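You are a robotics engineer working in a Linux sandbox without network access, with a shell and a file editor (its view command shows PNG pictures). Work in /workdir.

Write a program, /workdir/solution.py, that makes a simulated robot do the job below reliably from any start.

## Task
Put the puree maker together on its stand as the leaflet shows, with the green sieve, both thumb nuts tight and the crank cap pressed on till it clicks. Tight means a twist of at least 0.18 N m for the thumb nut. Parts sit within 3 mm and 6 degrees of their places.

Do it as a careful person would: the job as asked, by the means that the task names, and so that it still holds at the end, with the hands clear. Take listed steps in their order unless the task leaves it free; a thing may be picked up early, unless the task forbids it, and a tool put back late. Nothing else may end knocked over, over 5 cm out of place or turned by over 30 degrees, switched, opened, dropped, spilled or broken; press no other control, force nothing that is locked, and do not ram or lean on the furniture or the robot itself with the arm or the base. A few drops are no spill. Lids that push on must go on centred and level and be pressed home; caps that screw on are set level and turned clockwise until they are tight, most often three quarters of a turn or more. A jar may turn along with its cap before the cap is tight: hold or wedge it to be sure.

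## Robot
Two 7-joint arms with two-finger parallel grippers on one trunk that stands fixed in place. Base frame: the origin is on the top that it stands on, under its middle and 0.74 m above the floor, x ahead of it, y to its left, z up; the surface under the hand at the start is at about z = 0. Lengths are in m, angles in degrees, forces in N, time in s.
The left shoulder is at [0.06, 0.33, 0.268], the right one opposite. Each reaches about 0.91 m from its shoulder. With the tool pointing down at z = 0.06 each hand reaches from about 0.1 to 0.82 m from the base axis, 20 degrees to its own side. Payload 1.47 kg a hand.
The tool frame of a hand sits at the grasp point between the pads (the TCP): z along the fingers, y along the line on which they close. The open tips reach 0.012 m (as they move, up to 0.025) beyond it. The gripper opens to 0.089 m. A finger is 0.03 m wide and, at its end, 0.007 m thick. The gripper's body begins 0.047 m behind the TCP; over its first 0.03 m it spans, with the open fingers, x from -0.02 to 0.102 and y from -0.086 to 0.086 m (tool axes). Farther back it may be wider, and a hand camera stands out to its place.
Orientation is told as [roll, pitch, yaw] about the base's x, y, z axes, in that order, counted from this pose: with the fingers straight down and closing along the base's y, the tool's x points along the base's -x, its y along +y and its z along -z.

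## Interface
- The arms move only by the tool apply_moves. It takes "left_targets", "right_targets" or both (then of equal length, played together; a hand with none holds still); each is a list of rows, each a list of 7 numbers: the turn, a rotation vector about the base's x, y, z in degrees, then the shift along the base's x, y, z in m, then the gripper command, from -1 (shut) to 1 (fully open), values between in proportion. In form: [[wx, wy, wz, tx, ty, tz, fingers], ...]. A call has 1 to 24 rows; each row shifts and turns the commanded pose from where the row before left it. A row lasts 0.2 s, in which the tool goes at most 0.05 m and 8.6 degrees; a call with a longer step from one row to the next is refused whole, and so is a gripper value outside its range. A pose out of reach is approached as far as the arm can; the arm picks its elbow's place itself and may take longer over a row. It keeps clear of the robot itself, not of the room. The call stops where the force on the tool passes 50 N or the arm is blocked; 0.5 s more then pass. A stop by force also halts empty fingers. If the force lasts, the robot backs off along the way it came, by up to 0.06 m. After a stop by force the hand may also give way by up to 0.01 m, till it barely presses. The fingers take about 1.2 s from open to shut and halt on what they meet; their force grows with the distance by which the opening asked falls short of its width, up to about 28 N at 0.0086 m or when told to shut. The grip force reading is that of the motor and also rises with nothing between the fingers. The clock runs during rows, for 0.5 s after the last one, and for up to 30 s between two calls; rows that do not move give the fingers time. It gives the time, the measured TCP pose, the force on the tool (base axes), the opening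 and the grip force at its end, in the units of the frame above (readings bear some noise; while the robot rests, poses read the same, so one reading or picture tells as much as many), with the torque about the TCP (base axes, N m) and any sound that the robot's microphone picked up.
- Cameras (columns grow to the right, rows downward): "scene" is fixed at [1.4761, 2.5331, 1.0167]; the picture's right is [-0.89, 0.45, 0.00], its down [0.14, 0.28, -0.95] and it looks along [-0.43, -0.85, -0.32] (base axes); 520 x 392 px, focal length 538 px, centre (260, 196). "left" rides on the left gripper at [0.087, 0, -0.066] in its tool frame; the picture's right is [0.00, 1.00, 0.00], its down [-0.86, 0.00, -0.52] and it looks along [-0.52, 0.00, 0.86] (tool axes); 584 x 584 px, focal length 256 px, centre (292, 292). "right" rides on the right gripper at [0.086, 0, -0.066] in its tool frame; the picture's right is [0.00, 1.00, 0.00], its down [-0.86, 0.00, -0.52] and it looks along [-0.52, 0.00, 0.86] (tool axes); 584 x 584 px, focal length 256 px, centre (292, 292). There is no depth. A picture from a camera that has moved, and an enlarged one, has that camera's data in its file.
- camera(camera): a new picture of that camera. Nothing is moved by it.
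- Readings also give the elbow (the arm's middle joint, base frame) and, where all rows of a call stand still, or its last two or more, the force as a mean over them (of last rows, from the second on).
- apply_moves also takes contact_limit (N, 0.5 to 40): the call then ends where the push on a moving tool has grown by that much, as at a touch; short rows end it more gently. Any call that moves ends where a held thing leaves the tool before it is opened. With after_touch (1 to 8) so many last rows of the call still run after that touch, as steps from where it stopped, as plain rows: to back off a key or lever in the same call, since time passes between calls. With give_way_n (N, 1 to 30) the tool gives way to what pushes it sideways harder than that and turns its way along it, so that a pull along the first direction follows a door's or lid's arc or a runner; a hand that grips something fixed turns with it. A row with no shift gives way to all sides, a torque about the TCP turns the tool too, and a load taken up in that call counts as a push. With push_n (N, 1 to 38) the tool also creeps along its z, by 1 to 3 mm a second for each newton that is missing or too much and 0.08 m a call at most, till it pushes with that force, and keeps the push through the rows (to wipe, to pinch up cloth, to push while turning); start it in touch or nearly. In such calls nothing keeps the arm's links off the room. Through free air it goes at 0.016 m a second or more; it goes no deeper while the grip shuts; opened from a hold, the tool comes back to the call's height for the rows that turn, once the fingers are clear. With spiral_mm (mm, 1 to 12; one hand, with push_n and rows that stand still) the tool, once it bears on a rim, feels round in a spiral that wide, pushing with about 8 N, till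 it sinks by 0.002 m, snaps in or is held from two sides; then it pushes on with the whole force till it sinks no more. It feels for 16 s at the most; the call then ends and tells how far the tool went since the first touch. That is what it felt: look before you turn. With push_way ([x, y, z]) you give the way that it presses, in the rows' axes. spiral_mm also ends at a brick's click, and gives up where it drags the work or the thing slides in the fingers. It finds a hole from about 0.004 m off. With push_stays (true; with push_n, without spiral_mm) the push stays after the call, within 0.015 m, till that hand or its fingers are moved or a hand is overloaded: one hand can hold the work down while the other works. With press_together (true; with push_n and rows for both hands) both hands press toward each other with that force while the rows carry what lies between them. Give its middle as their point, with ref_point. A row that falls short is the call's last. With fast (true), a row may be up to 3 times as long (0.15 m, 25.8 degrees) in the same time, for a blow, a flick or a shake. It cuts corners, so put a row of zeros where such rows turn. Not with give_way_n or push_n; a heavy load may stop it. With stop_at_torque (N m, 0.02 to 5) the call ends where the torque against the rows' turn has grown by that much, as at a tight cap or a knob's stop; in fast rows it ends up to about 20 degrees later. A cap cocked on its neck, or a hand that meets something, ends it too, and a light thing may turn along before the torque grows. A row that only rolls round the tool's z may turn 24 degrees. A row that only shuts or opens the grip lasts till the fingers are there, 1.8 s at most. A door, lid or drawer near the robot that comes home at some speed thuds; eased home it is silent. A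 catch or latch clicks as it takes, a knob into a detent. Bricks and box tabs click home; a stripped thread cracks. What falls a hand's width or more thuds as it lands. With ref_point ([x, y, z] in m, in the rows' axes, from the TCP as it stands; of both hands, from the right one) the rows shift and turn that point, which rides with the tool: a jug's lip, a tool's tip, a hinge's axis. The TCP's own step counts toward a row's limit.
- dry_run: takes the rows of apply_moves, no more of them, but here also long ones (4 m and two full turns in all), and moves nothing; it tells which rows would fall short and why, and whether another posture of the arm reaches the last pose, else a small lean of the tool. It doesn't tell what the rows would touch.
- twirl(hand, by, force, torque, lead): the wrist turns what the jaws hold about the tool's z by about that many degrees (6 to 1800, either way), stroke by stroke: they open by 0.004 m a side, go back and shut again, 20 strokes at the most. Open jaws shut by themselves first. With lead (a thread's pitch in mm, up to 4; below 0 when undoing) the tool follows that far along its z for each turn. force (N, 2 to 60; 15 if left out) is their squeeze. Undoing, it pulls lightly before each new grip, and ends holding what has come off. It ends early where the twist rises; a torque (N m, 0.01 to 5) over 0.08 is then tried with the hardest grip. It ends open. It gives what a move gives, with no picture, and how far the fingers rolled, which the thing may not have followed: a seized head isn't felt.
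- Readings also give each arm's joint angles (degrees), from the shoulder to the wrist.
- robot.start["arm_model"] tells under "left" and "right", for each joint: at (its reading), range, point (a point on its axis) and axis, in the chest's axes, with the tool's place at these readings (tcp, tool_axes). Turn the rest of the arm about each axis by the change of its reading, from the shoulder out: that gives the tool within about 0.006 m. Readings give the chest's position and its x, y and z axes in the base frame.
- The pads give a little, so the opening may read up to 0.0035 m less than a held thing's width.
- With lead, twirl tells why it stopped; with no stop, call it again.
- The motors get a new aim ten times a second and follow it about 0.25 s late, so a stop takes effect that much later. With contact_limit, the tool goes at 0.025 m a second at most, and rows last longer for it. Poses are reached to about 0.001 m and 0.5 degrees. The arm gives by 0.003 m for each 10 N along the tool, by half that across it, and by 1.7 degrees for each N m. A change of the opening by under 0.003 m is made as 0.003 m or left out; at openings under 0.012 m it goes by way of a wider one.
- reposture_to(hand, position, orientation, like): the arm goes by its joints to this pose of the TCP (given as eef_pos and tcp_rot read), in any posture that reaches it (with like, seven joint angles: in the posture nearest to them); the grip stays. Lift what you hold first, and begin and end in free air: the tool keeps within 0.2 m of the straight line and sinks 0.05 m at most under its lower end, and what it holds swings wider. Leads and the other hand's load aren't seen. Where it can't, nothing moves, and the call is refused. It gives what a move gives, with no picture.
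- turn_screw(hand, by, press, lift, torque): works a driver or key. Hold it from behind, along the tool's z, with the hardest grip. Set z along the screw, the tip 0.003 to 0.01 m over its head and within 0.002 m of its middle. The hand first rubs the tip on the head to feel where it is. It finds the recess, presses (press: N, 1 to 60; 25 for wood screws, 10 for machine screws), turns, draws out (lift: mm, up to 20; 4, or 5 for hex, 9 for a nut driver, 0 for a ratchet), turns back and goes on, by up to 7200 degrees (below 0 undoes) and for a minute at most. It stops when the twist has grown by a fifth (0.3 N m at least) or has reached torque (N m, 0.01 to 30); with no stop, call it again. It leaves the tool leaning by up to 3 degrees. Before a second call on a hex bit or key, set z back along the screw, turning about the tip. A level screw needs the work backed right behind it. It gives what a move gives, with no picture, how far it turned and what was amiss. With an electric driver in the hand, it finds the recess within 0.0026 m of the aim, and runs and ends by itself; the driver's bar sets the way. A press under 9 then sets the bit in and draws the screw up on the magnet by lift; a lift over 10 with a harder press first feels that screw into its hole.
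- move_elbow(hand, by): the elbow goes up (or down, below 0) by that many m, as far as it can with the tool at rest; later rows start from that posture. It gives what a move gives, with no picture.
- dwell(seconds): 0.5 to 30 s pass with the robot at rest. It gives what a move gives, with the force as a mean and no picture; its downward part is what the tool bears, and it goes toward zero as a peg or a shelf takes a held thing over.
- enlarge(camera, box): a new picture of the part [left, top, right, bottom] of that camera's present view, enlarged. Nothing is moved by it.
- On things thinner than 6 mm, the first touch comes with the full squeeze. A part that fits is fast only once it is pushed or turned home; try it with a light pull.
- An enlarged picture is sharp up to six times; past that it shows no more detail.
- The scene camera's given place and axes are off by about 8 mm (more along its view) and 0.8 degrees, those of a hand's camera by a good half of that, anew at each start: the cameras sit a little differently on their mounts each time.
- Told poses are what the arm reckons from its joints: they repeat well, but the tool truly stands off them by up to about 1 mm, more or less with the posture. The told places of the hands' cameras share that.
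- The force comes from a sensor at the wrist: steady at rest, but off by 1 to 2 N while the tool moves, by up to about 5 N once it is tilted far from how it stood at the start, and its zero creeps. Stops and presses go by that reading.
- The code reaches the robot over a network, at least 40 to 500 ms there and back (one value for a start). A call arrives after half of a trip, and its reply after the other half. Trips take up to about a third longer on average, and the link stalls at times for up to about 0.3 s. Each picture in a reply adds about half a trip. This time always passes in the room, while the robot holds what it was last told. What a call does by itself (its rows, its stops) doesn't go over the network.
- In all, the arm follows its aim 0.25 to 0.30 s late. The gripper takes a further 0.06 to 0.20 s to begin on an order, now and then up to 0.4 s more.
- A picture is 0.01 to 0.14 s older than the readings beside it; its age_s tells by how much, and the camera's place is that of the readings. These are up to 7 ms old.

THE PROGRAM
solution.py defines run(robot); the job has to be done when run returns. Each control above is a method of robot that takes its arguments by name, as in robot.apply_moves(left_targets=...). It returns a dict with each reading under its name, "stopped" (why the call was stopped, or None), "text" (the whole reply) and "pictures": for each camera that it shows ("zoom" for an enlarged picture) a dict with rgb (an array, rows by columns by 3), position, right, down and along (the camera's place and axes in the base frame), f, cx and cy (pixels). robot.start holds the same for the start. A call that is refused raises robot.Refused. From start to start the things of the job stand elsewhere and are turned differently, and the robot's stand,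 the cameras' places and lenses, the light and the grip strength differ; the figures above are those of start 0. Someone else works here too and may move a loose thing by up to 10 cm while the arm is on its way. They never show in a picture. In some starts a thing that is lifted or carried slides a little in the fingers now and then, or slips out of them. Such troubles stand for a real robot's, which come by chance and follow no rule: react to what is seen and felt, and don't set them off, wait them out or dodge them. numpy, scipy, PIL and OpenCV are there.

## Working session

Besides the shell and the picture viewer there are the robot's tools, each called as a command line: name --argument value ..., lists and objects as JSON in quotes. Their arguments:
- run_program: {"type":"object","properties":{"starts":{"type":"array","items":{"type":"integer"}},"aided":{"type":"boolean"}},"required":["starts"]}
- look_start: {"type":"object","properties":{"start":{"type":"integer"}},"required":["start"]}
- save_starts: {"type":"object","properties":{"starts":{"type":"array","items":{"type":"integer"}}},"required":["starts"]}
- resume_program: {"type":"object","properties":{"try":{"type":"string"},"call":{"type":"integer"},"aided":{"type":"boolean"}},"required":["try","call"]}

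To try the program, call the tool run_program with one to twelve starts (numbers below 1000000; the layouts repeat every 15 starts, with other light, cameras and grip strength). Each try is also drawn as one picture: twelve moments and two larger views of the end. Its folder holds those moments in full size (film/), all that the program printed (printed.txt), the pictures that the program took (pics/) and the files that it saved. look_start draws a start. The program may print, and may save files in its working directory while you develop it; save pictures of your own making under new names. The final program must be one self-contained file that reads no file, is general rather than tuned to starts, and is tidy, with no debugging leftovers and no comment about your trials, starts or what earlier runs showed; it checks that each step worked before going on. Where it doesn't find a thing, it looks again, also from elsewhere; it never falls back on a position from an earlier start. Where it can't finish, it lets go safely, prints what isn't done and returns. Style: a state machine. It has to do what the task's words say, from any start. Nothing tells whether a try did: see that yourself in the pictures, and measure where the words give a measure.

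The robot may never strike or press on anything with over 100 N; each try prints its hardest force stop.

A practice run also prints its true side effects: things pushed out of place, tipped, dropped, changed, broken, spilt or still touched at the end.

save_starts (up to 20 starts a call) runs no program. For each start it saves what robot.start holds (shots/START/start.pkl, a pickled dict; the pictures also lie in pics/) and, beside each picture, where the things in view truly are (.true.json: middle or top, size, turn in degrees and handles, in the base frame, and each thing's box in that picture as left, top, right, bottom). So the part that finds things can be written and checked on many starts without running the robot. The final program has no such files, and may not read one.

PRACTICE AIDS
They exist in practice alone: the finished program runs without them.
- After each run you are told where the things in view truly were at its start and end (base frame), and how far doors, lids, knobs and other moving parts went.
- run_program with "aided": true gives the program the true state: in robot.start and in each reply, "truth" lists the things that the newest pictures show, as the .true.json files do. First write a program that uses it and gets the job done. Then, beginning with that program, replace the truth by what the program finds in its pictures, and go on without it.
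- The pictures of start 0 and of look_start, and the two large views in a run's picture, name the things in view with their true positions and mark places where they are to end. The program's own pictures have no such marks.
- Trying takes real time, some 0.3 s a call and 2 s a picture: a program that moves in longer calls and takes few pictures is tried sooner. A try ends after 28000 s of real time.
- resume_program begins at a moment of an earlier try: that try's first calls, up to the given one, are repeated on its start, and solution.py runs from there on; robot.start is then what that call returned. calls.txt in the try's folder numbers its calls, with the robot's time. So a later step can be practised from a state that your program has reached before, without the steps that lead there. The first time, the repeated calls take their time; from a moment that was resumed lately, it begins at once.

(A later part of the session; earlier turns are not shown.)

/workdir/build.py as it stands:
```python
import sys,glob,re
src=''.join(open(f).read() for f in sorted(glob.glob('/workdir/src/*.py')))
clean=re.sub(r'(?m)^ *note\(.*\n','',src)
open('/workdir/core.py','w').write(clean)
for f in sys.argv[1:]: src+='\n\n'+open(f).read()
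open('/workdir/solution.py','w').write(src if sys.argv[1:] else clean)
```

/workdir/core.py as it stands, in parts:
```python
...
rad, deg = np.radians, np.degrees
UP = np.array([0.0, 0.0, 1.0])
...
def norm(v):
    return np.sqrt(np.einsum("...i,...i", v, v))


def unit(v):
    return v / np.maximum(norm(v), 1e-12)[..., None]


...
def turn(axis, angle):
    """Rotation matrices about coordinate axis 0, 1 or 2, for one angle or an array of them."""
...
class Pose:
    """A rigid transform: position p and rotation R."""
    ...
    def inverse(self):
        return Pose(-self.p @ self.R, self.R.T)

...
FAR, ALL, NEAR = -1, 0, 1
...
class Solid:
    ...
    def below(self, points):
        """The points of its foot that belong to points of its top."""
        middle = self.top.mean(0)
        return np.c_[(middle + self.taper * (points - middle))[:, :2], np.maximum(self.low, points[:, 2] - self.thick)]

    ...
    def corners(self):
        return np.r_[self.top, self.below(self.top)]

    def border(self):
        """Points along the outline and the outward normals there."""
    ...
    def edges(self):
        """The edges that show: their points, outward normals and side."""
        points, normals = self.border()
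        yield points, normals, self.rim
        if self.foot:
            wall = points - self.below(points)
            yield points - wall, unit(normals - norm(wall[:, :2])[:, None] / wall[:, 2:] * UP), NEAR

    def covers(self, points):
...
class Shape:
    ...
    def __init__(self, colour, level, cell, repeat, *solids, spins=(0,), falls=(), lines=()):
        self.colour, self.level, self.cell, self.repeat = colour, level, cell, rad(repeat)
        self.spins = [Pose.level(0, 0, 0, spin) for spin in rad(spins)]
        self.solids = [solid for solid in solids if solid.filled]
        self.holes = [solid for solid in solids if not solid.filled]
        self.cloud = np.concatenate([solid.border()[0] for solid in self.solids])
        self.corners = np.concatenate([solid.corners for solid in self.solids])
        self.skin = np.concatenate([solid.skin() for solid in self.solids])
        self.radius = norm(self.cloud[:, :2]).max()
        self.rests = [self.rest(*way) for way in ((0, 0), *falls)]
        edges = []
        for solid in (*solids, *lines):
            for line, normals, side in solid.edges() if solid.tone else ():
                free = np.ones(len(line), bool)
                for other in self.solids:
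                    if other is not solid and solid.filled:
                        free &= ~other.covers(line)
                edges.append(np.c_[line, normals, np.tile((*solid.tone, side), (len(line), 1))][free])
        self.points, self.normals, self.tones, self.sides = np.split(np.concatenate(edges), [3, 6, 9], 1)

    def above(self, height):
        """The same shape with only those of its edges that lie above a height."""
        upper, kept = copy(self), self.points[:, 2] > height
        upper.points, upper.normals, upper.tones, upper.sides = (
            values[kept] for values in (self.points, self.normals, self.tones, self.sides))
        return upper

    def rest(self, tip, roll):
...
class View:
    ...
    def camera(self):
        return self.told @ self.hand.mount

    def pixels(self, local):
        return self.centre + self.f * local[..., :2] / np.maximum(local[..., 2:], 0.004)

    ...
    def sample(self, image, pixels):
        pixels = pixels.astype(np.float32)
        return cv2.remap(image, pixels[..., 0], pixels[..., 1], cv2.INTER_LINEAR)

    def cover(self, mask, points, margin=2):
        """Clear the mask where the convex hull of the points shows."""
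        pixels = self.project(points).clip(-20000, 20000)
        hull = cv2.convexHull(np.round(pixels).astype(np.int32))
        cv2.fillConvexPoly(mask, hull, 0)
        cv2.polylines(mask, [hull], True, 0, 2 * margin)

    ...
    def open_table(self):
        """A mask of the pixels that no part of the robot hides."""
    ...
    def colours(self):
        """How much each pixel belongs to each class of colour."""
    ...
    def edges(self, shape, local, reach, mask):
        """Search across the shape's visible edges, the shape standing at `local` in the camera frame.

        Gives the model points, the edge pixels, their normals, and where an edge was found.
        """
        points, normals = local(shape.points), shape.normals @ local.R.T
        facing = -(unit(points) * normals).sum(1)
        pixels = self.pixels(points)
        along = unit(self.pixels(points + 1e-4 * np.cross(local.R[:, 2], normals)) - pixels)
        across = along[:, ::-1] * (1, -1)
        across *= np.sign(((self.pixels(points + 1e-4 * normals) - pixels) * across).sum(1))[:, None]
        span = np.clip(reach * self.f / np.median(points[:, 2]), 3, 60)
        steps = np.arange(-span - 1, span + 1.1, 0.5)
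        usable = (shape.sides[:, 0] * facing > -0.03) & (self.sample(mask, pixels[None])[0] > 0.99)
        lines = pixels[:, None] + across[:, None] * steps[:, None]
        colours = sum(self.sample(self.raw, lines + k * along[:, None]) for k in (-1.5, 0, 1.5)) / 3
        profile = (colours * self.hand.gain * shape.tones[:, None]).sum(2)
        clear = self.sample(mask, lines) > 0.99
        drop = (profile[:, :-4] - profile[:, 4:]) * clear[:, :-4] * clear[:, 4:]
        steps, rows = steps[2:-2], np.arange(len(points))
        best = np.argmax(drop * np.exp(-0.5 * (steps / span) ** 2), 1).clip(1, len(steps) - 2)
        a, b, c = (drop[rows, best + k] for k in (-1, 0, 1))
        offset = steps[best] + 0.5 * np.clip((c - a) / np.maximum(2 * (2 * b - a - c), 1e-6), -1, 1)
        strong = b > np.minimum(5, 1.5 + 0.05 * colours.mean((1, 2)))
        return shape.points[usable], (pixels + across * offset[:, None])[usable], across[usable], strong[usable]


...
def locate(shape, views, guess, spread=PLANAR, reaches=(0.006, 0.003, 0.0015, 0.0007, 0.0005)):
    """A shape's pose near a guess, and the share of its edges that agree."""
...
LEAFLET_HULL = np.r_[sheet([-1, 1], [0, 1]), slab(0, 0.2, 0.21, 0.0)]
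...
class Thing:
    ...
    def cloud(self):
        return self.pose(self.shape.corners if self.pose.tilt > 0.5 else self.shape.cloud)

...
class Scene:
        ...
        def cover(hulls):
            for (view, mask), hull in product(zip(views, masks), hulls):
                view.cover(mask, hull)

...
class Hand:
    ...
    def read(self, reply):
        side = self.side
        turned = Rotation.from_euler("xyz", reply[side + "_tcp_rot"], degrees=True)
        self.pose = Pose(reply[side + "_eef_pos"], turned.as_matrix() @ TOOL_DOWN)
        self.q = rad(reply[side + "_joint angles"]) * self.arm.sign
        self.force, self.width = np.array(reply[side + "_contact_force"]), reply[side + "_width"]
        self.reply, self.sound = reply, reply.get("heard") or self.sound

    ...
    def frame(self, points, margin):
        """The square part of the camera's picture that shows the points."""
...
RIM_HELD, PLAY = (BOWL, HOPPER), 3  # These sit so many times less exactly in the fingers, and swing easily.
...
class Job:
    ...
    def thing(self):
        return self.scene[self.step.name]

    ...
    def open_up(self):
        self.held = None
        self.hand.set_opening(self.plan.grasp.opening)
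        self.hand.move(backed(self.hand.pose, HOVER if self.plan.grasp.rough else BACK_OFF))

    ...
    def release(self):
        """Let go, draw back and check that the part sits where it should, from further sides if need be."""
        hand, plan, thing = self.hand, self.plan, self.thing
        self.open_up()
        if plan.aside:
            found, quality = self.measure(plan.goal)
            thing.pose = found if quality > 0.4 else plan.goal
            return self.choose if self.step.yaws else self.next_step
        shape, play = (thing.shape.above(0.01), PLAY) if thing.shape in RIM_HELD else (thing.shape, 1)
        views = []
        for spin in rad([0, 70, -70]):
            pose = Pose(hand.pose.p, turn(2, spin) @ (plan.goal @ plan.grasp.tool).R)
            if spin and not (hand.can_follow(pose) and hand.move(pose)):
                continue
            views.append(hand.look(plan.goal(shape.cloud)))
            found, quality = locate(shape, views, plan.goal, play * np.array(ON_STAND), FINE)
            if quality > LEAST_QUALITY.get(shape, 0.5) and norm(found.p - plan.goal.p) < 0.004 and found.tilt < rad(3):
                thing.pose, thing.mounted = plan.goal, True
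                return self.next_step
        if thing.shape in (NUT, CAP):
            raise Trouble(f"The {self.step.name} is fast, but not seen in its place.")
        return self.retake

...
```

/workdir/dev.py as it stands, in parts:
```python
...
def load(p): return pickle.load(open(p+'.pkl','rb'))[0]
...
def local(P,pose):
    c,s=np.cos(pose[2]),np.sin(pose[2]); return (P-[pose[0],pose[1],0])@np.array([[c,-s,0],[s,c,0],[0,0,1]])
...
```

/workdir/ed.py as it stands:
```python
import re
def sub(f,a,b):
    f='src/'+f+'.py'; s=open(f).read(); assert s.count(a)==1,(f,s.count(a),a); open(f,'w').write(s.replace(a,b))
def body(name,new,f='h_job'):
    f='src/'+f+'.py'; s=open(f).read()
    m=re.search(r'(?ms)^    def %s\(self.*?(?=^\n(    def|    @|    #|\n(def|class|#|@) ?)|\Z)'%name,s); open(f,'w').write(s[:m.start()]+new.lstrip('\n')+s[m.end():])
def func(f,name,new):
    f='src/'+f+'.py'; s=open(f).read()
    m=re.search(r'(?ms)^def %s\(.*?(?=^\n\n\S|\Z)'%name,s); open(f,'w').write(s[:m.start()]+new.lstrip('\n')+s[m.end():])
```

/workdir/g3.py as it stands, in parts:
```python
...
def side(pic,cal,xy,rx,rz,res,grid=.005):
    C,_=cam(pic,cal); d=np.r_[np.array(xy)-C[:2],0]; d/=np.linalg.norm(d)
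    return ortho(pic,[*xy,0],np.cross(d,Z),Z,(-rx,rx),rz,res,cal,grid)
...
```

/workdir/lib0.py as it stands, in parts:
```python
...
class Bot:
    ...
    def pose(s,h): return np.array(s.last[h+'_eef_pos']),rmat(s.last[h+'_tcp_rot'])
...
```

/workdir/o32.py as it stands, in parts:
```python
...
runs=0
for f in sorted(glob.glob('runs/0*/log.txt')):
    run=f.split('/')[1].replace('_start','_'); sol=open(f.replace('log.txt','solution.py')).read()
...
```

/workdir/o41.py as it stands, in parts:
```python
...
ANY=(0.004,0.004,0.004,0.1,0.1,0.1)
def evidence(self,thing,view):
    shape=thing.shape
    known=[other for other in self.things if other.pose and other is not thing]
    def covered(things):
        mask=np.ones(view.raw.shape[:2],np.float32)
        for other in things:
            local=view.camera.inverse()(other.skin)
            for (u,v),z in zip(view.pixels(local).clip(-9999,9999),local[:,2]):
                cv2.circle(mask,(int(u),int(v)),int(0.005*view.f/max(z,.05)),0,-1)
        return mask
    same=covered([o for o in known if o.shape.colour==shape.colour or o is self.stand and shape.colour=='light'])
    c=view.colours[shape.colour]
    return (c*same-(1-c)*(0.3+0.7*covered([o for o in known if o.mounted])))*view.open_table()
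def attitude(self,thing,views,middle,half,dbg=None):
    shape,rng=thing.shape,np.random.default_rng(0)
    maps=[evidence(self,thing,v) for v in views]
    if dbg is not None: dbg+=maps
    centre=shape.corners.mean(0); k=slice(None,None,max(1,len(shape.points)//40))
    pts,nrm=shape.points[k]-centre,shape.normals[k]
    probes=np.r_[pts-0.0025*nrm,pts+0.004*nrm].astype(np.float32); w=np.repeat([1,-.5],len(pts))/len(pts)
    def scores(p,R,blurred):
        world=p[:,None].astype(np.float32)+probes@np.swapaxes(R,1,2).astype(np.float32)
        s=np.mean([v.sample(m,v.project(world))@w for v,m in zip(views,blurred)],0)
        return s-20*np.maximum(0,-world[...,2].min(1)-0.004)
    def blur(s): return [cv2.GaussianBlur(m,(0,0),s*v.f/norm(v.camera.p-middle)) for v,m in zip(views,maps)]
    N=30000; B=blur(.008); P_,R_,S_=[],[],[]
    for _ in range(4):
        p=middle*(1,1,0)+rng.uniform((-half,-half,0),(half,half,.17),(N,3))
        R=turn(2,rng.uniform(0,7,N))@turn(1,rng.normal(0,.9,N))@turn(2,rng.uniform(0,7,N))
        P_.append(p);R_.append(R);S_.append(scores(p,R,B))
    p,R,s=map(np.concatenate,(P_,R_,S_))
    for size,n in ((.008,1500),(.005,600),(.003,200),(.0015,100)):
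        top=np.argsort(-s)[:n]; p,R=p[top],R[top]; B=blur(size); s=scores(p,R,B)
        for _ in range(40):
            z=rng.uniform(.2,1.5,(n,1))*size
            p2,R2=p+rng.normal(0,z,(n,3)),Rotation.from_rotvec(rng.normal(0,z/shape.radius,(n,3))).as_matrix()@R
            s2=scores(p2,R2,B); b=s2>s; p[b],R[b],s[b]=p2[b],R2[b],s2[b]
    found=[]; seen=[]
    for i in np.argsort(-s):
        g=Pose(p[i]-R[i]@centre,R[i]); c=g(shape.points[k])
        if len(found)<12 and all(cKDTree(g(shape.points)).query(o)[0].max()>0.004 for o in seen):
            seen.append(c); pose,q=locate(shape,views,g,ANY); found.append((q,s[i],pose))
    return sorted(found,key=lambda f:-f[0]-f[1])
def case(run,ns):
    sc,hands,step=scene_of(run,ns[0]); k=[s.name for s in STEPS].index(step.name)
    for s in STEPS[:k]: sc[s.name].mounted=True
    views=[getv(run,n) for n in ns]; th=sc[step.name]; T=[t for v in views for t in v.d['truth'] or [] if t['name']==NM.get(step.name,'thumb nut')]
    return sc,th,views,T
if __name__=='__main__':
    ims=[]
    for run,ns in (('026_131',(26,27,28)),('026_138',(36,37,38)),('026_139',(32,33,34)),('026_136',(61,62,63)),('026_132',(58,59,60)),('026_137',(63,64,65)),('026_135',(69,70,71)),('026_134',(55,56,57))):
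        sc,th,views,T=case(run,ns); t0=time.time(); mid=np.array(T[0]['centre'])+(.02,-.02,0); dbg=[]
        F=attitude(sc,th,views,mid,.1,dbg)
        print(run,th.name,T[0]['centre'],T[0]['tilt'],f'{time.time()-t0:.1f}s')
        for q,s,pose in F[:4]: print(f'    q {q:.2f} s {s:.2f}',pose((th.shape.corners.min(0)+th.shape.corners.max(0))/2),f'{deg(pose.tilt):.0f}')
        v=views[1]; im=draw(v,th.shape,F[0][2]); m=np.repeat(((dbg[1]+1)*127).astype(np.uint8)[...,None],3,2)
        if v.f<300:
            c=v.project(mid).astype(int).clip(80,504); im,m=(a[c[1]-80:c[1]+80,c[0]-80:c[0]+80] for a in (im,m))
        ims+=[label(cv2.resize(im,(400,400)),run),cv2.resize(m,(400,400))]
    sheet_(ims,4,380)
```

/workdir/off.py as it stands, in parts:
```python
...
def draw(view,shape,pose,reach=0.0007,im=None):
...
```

View /workdir/tmp/a.png

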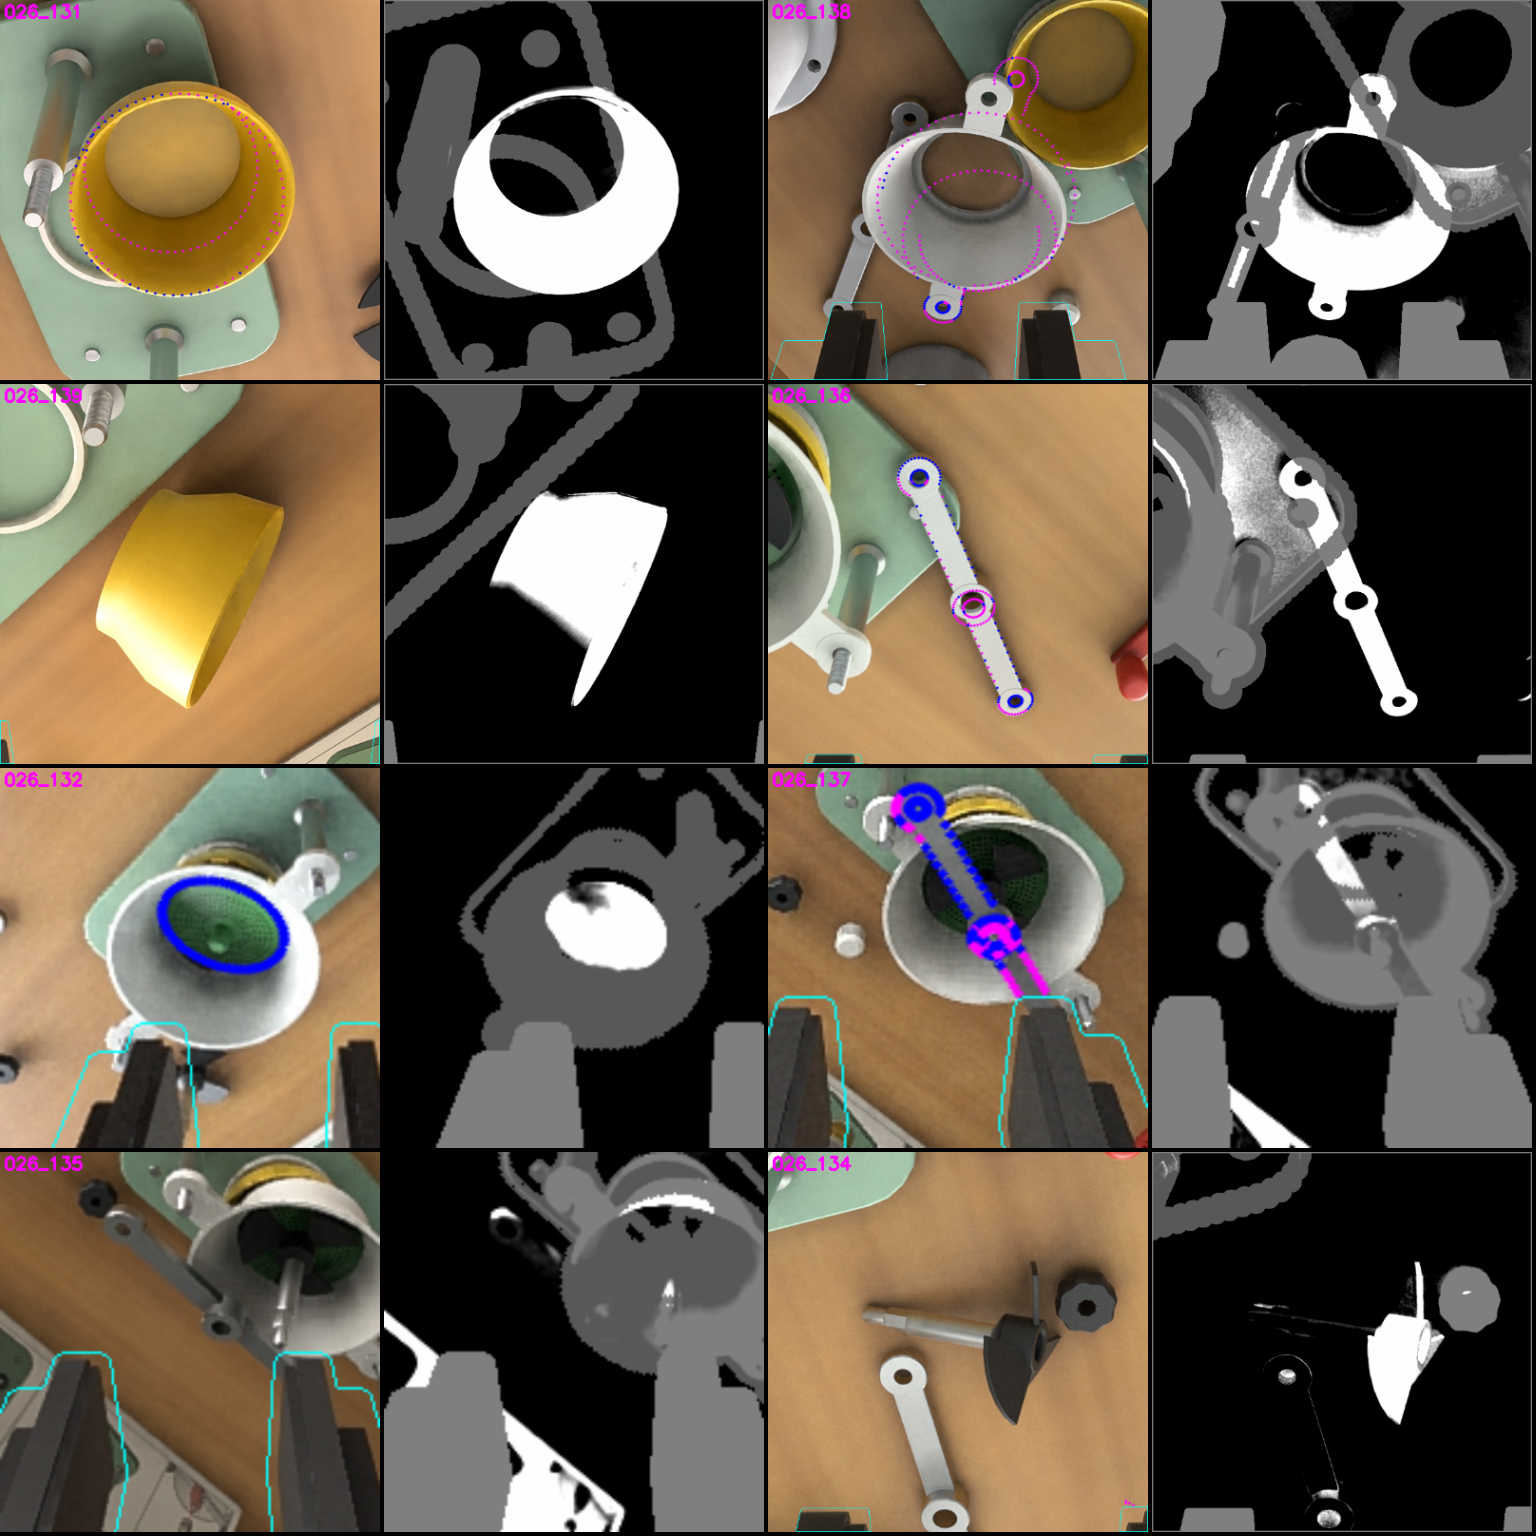

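```bash
cd /workdir && export OMP_NUM_THREADS=1; python3 - <<'EOF'
from ed import *
sub('c_shape','''        """The edges that show: their points, outward normals and side."""
        points, normals = self.border()
        yield points, normals, self.rim
        if self.foot:
            wall = points - self.below(points)
            yield points - wall, unit(normals - norm(wall[:, :2])[:, None] / wall[:, 2:] * UP), NEAR
''','''        """The edges that show: their points as seen from above and from below, outward normals and side."""
        points, normals = self.border()
        feet = self.below(points)
        yield points, feet if self.rim == ALL else points, normals, self.rim
        if self.foot:
            wall = points - feet
            yield feet, feet, unit(normals - norm(wall[:, :2])[:, None] / wall[:, 2:] * UP), NEAR
''')
sub('c_shape','''            for line, normals, side in solid.edges() if solid.tone else ():''','''            for line, under, normals, side in solid.edges() if solid.tone else ():''')
sub('c_shape','''                edges.append(np.c_[line, normals, np.tile((*solid.tone, side), (len(line), 1))][free])
        self.points, self.normals, self.tones, self.sides = np.split(np.concatenate(edges), [3, 6, 9], 1)

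    def above(self, height):
        """The same shape with only those of its edges that lie above a height."""
        upper, kept = copy(self), self.points[:, 2] > height
        upper.points, upper.normals, upper.tones, upper.sides = (
            values[kept] for values in (self.points, self.normals, self.tones, self.sides))
        return upper
''','''                edges.append(np.c_[line, under, normals, np.tile((*solid.tone, side), (len(line), 1))][free])
        self.edges = np.concatenate(edges)

    def only(self, kept):
        """The same shape with only some of its edges."""
        part = copy(self)
        part.edges = self.edges[kept]
        return part

    def outline(self, eye):
        """The points, normals and tones of its edges, and which show to an eye or eyes in its own frame."""
        points, under, normals, tones, sides = np.split(self.edges, [3, 6, 9, 12], 1)
        rays = unit(eye[..., None, :] - points)
        shown = sides[:, 0] * np.sign(rays[..., 2]) * (rays * normals).sum(-1) > -0.03
        return np.where(rays[..., 2:] > 0, points, under), normals, tones, shown
''')
sub('d_view','''        points, normals = local(shape.points), shape.normals @ local.R.T
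        facing = -(unit(points) * normals).sum(1)
''','''        model, normals, tones, shown = shape.outline(local.inverse().p)
        points, normals = local(model), normals @ local.R.T
''')
sub('d_view','usable = (shape.sides[:, 0] * facing > -0.03) & (','usable = shown & (')
sub('d_view','shape.tones[:, None]','tones[:, None]')
sub('d_view','return shape.points[usable],','return model[usable],')
sub('h_job','(thing.shape.above(0.01), PLAY) if thing.shape in RIM_HELD else (thing.shape, 1)','(shape.only(shape.edges[:, 2] > 0.01), PLAY) if shape in RIM_HELD else (shape, 1)')
sub('h_job','''        hand, plan, thing = self.hand, self.plan, self.thing
        self.open_up()''','''        hand, plan, thing, shape = self.hand, self.plan, self.thing, self.thing.shape
        self.open_up()''')
EOF
python3 build.py
python3 - <<'EOF'
s=open('o41.py').read()
a=s.index('def evidence'); b=s.index('def case')
s=s[:a]+'''def attitude(self,thing,views,middle,half,dbg=None):
    shape,rng=thing.shape,np.random.default_rng(0)
    few=shape.only(np.s_[::len(shape.edges)//45]); centre=shape.corners.mean(0)
    def layers(size):
        out=[]
        for v in views:
            m=v.open_table(); v.cover(m,self.leaflet(LEAFLET_HULL)); sg=size*v.f/norm(v.camera.p-middle)/2
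            im=np.dstack([v.raw*v.hand.gain,v.colours[shape.colour]*m])
            out.append((cv2.GaussianBlur(im,(0,0),sg),m))
        return out
    def scores(p,R,L,size):
        s=0
        for v,(im,m) in zip(views,L):
            cam=v.camera; Rc=cam.R.T@R; t=cam.inverse()(p)-Rc@centre
            pts,nrm,tones,shown=few.outline(-(t[:,None]@Rc)[:,0])
            T=np.swapaxes(Rc,1,2); pts,nrm=pts@T+t[:,None],nrm@T
            px=v.pixels(pts); d=unit(v.pixels(pts+1e-4*nrm)-px)*size*v.f/pts[...,2:]
            a,b=v.sample(im,px-d),v.sample(im,px+d); ok=shown*v.sample(m,px)
            e=np.clip(((a-b)[...,:3]*tones).sum(-1)/CT,-.3,1)+WC*(a[...,3]-.5*b[...,3])
            s=s+(e*ok).sum(1)/shown.sum(1).clip(len(few.edges)/3)/len(views)
        low=(p[:,2:]+R[:,2]@(shape.corners[::4]-centre).T).min(1)
        return s-20*np.maximum(0,-low-0.003)
    N=20000; L=layers(.008); P_,R_,S_=[],[],[]
    for _ in range(3):
        p=middle*(1,1,0)+rng.uniform((-half,-half,0),(half,half,.17),(N,3))
        R=turn(2,rng.uniform(0,7,N))@turn(1,rng.normal(0,1.1,N))@turn(2,rng.uniform(0,7,N))
        P_.append(p);R_.append(R);S_.append(scores(p,R,L,.008))
    p,R,s=map(np.concatenate,(P_,R_,S_))
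    for size,n in ((.008,1500),(.005,600),(.003,250),(.0015,100)):
        top=np.argsort(-s)[:n]; p,R=p[top],R[top]; L=layers(size); s=scores(p,R,L,size)
        for _ in range(50):
            z=rng.uniform(.1,1.2,(n,1))*size
            p2,R2=p+rng.normal(0,z,(n,3)),Rotation.from_rotvec(rng.normal(0,z/shape.radius,(n,3))).as_matrix()@R
            s2=scores(p2,R2,L,size); b=s2>s; p[b],R[b],s[b]=p2[b],R2[b],s2[b]
    found=[]; seen=[]
    for i in np.argsort(-s):
        g=Pose(p[i]-R[i]@centre,R[i]); c=g(few.edges[:,:3])
        if len(found)<12 and all(cKDTree(g(shape.edges[:,:3])).query(o)[0].max()>0.004 for o in seen):
            seen.append(c); pose,q=locate(shape,views,g,ANY); found.append((q,s[i],pose))
    return sorted(found,key=lambda f:-f[0])
CT,WC=15,.5
'''+s[b:]
s=s.replace("im=draw(v,th.shape,F[0][2]); m=np.repeat(((dbg[1]+1)*127).astype(np.uint8)[...,None],3,2)","im=draw(v,th.shape,F[0][2]); m=im").replace(",cv2.resize(m,(400,400))]","]")
open('o41.py','w').write(s)
EOF
python3 o41.py
```

```text
026_131 bowl [0.358, 0.19, 0.043] 8 10.7s
    q 0.73 s 1.10 [0.3583 0.1915 0.042 ] 8
    q 0.72 s 1.04 [0.3583 0.1914 0.0421] 8
    q 0.71 s 1.19 [0.3583 0.1914 0.0422] 8
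    q 0.71 s 1.32 [0.3583 0.1913 0.0421] 8
026_138 hopper [0.131, 0.167, 0.033] 11 10.2s
    q 0.89 s 0.99 [0.1306 0.1672 0.0319] 10
    q 0.89 s 1.21 [0.1306 0.1672 0.0319] 10
    q 0.89 s 1.03 [0.1306 0.1672 0.0319] 10
    q 0.89 s 0.96 [0.1306 0.1672 0.0319] 10
026_139 bowl [0.355, -0.1, 0.043] 70 9.3s
    q 0.64 s 1.00 [ 0.356  -0.0999  0.0424] 70
    q 0.42 s 0.60 [ 0.3535 -0.0993  0.0425] 69
    q 0.25 s 0.59 [ 0.3473 -0.0974  0.0422] 69
    q 0.22 s 0.58 [ 0.3567 -0.1033  0.0383] 158
026_136 bridge bar [0.422, -0.274, 0.009] 175 9.2s
    q 0.73 s 1.39 [ 0.4202 -0.273   0.008 ] 174
    q 0.73 s 1.37 [ 0.4198 -0.2732  0.0078] 172
    q 0.72 s 1.26 [ 0.4191 -0.2734  0.0076] 169
    q 0.58 s 1.03 [ 0.4208 -0.2735  0.0166] 6
026_132 green sieve [0.297, -0.186, 0.088] 22 7.2s
    q 1.00 s 1.31 [ 0.2996 -0.1871  0.0879] 24
026_137 bridge bar [0.309, 0.194, 0.126] 0 7.0s
    q 0.81 s 0.83 [0.3072 0.1914 0.1224] 4
    q 0.52 s 0.71 [0.3058 0.1923 0.123 ] 7
    q 0.52 s 0.70 [0.3053 0.1921 0.121 ] 7
    q 0.51 s 0.73 [0.3062 0.1925 0.1214] 4
026_135 bridge bar [0.334, 0.154, 0.114] 17 7.2s
    q 0.88 s 0.90 [0.3331 0.1535 0.1144] 13
    q 0.88 s 0.88 [0.3331 0.1534 0.1142] 12
    q 0.47 s 0.66 [0.3336 0.1426 0.085 ] 32
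    q 0.42 s 0.62 [0.3302 0.1494 0.1068] 27
026_134 paddle [0.219, 0.031, 0.021] 111 10.7s
    q 0.39 s 0.91 [0.2149 0.0271 0.0194] 111
    q 0.35 s 0.69 [0.2171 0.0289 0.0212] 111
    q 0.35 s 0.89 [0.2183 0.0281 0.0179] 111
    q 0.23 s 0.64 [0.2122 0.0268 0.0281] 100
```

View /workdir/tmp/a.png

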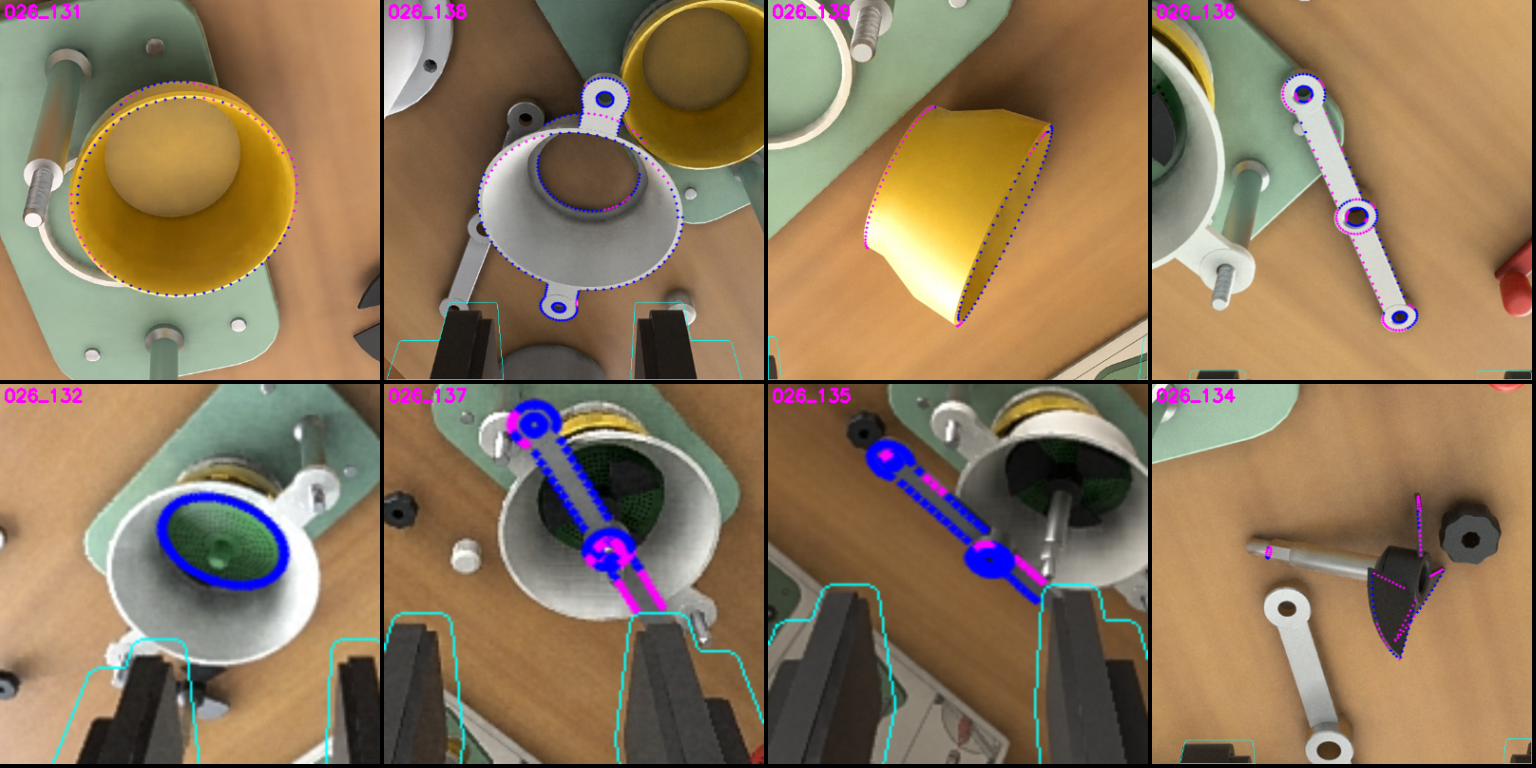

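```bash
cd /workdir && export OMP_NUM_THREADS=1; cat > o42.py <<'EOF'
from o41 import *
import re
cases=[]
for f in sorted(glob.glob('runs/0*/log.txt')):
    run=f.split('/')[1].replace('_start','_')
    if int(run[:3])<15: continue
    seen=set()
    for l in open(f):
        if ' EXAMINE ' in l:
            w=l.split(); n=int(w[2][1:]); k=int(w[4]); ns=list(range(n-k+1,n+1))
            try: sc,th,views,T=case(run,ns)
            except Exception as e: continue
            if th.pose is None: continue
            mid=th.cloud.mean(0); T=sorted(T,key=lambda t:norm(np.array(t['centre'][:2])-mid[:2]))
            t=T[0] if T and norm(np.array(T[0]['centre'][:2])-mid[:2])<.06 else None
            key=t and tuple(t['centre'])
            if key in seen: continue
            seen.add(key); cases.append((run,ns,th.name,t,w[5],w[6]))
pickle.dump(cases,open('tmp/ex.pkl','wb'))
from collections import Counter
print(Counter((c[2],c[3] and int(round(c[3]['tilt']/20)*20)) for c in cases))
EOF
python3 o42.py; cat > o43.py <<'EOF'
from o41 import *
cases=pickle.load(open('tmp/ex.pkl','rb')); k=int(sys.argv[1])
from collections import Counter
C=Counter()
for i,(run,ns,name,t,score,tip) in enumerate(cases):
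    key=(name[-3:],t and int(round(t['tilt']/20)*20)); C[key]+=1
    if C[key]>3 or i%2!=k: continue
    sc,th,views,T=case(run,ns); F=attitude(sc,th,views,th.cloud.mean(0),.05); q,s,pose=F[0]; q2,s2,p2=max(F,key=lambda f:f[1]+f[0])
    c=lambda p:p((th.shape.corners.min(0)+th.shape.corners.max(0))/2)
    print(f'{name[-11:]:11s} {run:8s} v{ns[0]:<3d} true {t and t["tilt"]} tmpl {score} {tip:3s} | q {q:.2f} s {s:.2f} tilt {deg(pose.tilt):.0f} err {t and round(1000*norm(c(pose)-t["centre"]))} | q {q2:.2f} s {s2:.2f} tilt {deg(p2.tilt):.0f}',flush=True)
EOF
(python3 o43.py 0 > tmp/e0.txt &  python3 o43.py 1 > tmp/e1.txt; wait); cat tmp/e0.txt tmp/e1.txt | sort
```

```text
Counter({('first thumb nut', 180): 17, ('first thumb nut', 0): 12, ('first thumb nut', 80): 11, ('second thumb nut', 0): 9, ('paddle', 0): 6, ('crank', 0): 6, ('crank cap', 0): 5, ('paddle', 120): 5, ('hopper', 0): 5, ('second thumb nut', 180): 3, ('second thumb nut', 80): 3, ('crank', 80): 3, ('bowl', 0): 3, ('green sieve', 0): 2, ('crank cap', None): 2, ('first thumb nut', None): 2, ('crank cap', 80): 1, ('crank', 160): 1, ('hopper', None): 1, ('bridge bar', 0): 1, ('bridge bar', 180): 1, ('hopper', 20): 1, ('bowl', 80): 1, ('second thumb nut', None): 1})
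bowl        026_131  v26  true 8 tmpl 0.62 0   | q 0.73 s 1.06 tilt 8 err 2 | q 0.71 s 1.32 tilt 8
bowl        026_137  v20  true 0 tmpl 0.90 0   | q 0.75 s 1.12 tilt 2 err 1 | q 0.74 s 1.31 tilt 1
bowl        026_139  v32  true 70 tmpl 0.49 0   | q 0.64 s 0.65 tilt 70 err 1 | q 0.63 s 1.00 tilt 70
bowl        026_140  v32  true 0 tmpl 0.85 0   | q 0.79 s 1.03 tilt 0 err 1 | q 0.79 s 1.25 tilt 0
bridge bar  020_44   v55  true 0 tmpl 0.88 0   | q 0.90 s 1.34 tilt 1 err 1 | q 0.89 s 1.45 tilt 1
bridge bar  026_136  v61  true 175 tmpl 0.64 0   | q 0.73 s 1.38 tilt 172 err 3 | q 0.73 s 1.38 tilt 172
crank       015_13   v95  true 0 tmpl 0.97 0   | q 0.83 s 1.20 tilt 1 err 2 | q 0.82 s 1.37 tilt 1
crank       015_2    v119 true 154 tmpl 0.53 0   | q 0.82 s 1.24 tilt 153 err 2 | q 0.81 s 1.32 tilt 153
crank       016_0    v115 true 87 tmpl 0.85 90  | q 0.53 s 1.13 tilt 88 err 2 | q 0.50 s 1.20 tilt 87
crank       016_2    v104 true 0 tmpl 0.92 0   | q 0.89 s 1.16 tilt 1 err 2 | q 0.89 s 1.40 tilt 1
crank       016_5    v102 true 0 tmpl 0.98 0   | q 0.96 s 1.40 tilt 1 err 5 | q 0.96 s 1.40 tilt 1
crank       016_7    v92  true 87 tmpl 0.87 90  | q 0.77 s 1.23 tilt 87 err 3 | q 0.77 s 1.33 tilt 87
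crank       024_119  v88  true 87 tmpl 0.89 90  | q 0.65 s 1.06 tilt 87 err 1 | q 0.65 s 1.34 tilt 88
crank cap   015_13   v114 true 90 tmpl 0.91 90  | q 0.48 s 1.31 tilt 45 err 4 | q 0.48 s 1.31 tilt 45
crank cap   015_13   v118 true 0 tmpl 0.93 0   | q 0.76 s 1.41 tilt 3 err 1 | q 0.76 s 1.41 tilt 3
crank cap   016_2    v125 true 0 tmpl 0.93 0   | q 0.91 s 1.35 tilt 3 err 1 | q 0.91 s 1.35 tilt 3
crank cap   016_5    v113 true 0 tmpl 0.91 0   | q 0.64 s 1.39 tilt 12 err 3 | q 0.64 s 1.39 tilt 12
crank cap   017_0    v149 true None tmpl 0.32 90  | q 0.34 s 0.83 tilt 103 err None | q 0.33 s 0.84 tilt 75
crank cap   017_9    v178 true None tmpl 0.25 90  | q 0.28 s 0.58 tilt 72 err None | q 0.28 s 0.58 tilt 72
d thumb nut 015_13   v74  true 180 tmpl 0.93 180 | q 0.63 s 1.41 tilt 170 err 2 | q 0.63 s 1.41 tilt 170
d thumb nut 015_13   v78  true 90 tmpl 0.87 90  | q 0.51 s 1.22 tilt 81 err 2 | q 0.51 s 1.30 tilt 42
d thumb nut 015_13   v82  true 0 tmpl 0.94 0   | q 0.63 s 1.43 tilt 167 err 4 | q 0.63 s 1.43 tilt 167
d thumb nut 026_140  v123 true None tmpl 0.20 90  | q 0.17 s 0.37 tilt 107 err None | q 0.17 s 0.37 tilt 107
green sieve 016_14   v32  true 0 tmpl 0.98 0   | q 0.90 s 1.47 tilt 1 err 1 | q 0.90 s 1.47 tilt 1
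green sieve 026_134  v41  true 0 tmpl 0.95 0   | q 0.80 s 1.45 tilt 1 err 2 | q 0.80 s 1.45 tilt 1
hopper      016_9    v58  true None tmpl 0.08 0   | q 0.11 s 0.39 tilt 27 err None | q 0.10 s 0.41 tilt 19
hopper      024_119  v31  true 0 tmpl 0.94 0   | q 0.72 s 1.31 tilt 0 err 1 | q 0.72 s 1.31 tilt 0
hopper      026_132  v44  true 0 tmpl 0.83 0   | q 0.63 s 1.00 tilt 1 err 2 | q 0.60 s 1.23 tilt 0
hopper      026_133  v34  true 0 tmpl 0.75 0   | q 0.65 s 0.90 tilt 0 err 2 | q 0.64 s 1.24 tilt 0
hopper      026_138  v36  true 11 tmpl 0.63 0   | q 0.89 s 1.12 tilt 10 err 1 | q 0.89 s 1.20 tilt 10
paddle      015_13   v38  true 0 tmpl 0.78 0   | q 0.58 s 1.20 tilt 0 err 0 | q 0.58 s 1.20 tilt 0
paddle      015_2    v37  true 111 tmpl 0.74 111 | q 0.53 s 0.86 tilt 112 err 4 | q 0.49 s 1.04 tilt 112
paddle      015_2    v41  true 111 tmpl 0.81 111 | q 0.48 s 0.82 tilt 112 err 5 | q 0.46 s 0.97 tilt 112
paddle      015_2    v45  true 0 tmpl 0.76 0   | q 0.64 s 1.15 tilt 0 err 1 | q 0.64 s 1.15 tilt 0
paddle      016_0    v40  true 0 tmpl 0.72 0   | q 0.49 s 1.04 tilt 0 err 2 | q 0.49 s 1.04 tilt 0
paddle      016_14   v48  true 111 tmpl 0.50 111 | q 0.31 s 0.60 tilt 112 err 2 | q 0.31 s 0.60 tilt 112
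t thumb nut 015_13   v58  true 90 tmpl 0.89 90  | q 0.60 s 1.23 tilt 89 err 6 | q 0.60 s 1.27 tilt 62
t thumb nut 015_13   v61  true 0 tmpl 0.93 0   | q 0.90 s 1.44 tilt 3 err 2 | q 0.90 s 1.44 tilt 3
t thumb nut 015_2    v73  true 180 tmpl 0.94 180 | q 0.71 s 1.30 tilt 167 err 3 | q 0.71 s 1.30 tilt 167
t thumb nut 015_2    v77  true 180 tmpl 0.94 180 | q 0.74 s 1.40 tilt 173 err 3 | q 0.74 s 1.40 tilt 173
t thumb nut 015_2    v82  true 90 tmpl 0.85 90  | q 0.50 s 1.18 tilt 99 err 4 | q 0.50 s 1.18 tilt 99
t thumb nut 015_2    v90  true 0 tmpl 0.92 0   | q 0.83 s 1.45 tilt 7 err 2 | q 0.83 s 1.45 tilt 7
t thumb nut 026_136  v78  true None tmpl 0.22 90  | q 0.16 s 0.39 tilt 85 err None | q 0.16 s 0.39 tilt 85
t thumb nut 026_141  v90  true None tmpl 0.00 0   | q 0.21 s 0.31 tilt 43 err None | q 0.20 s 0.37 tilt 44
```

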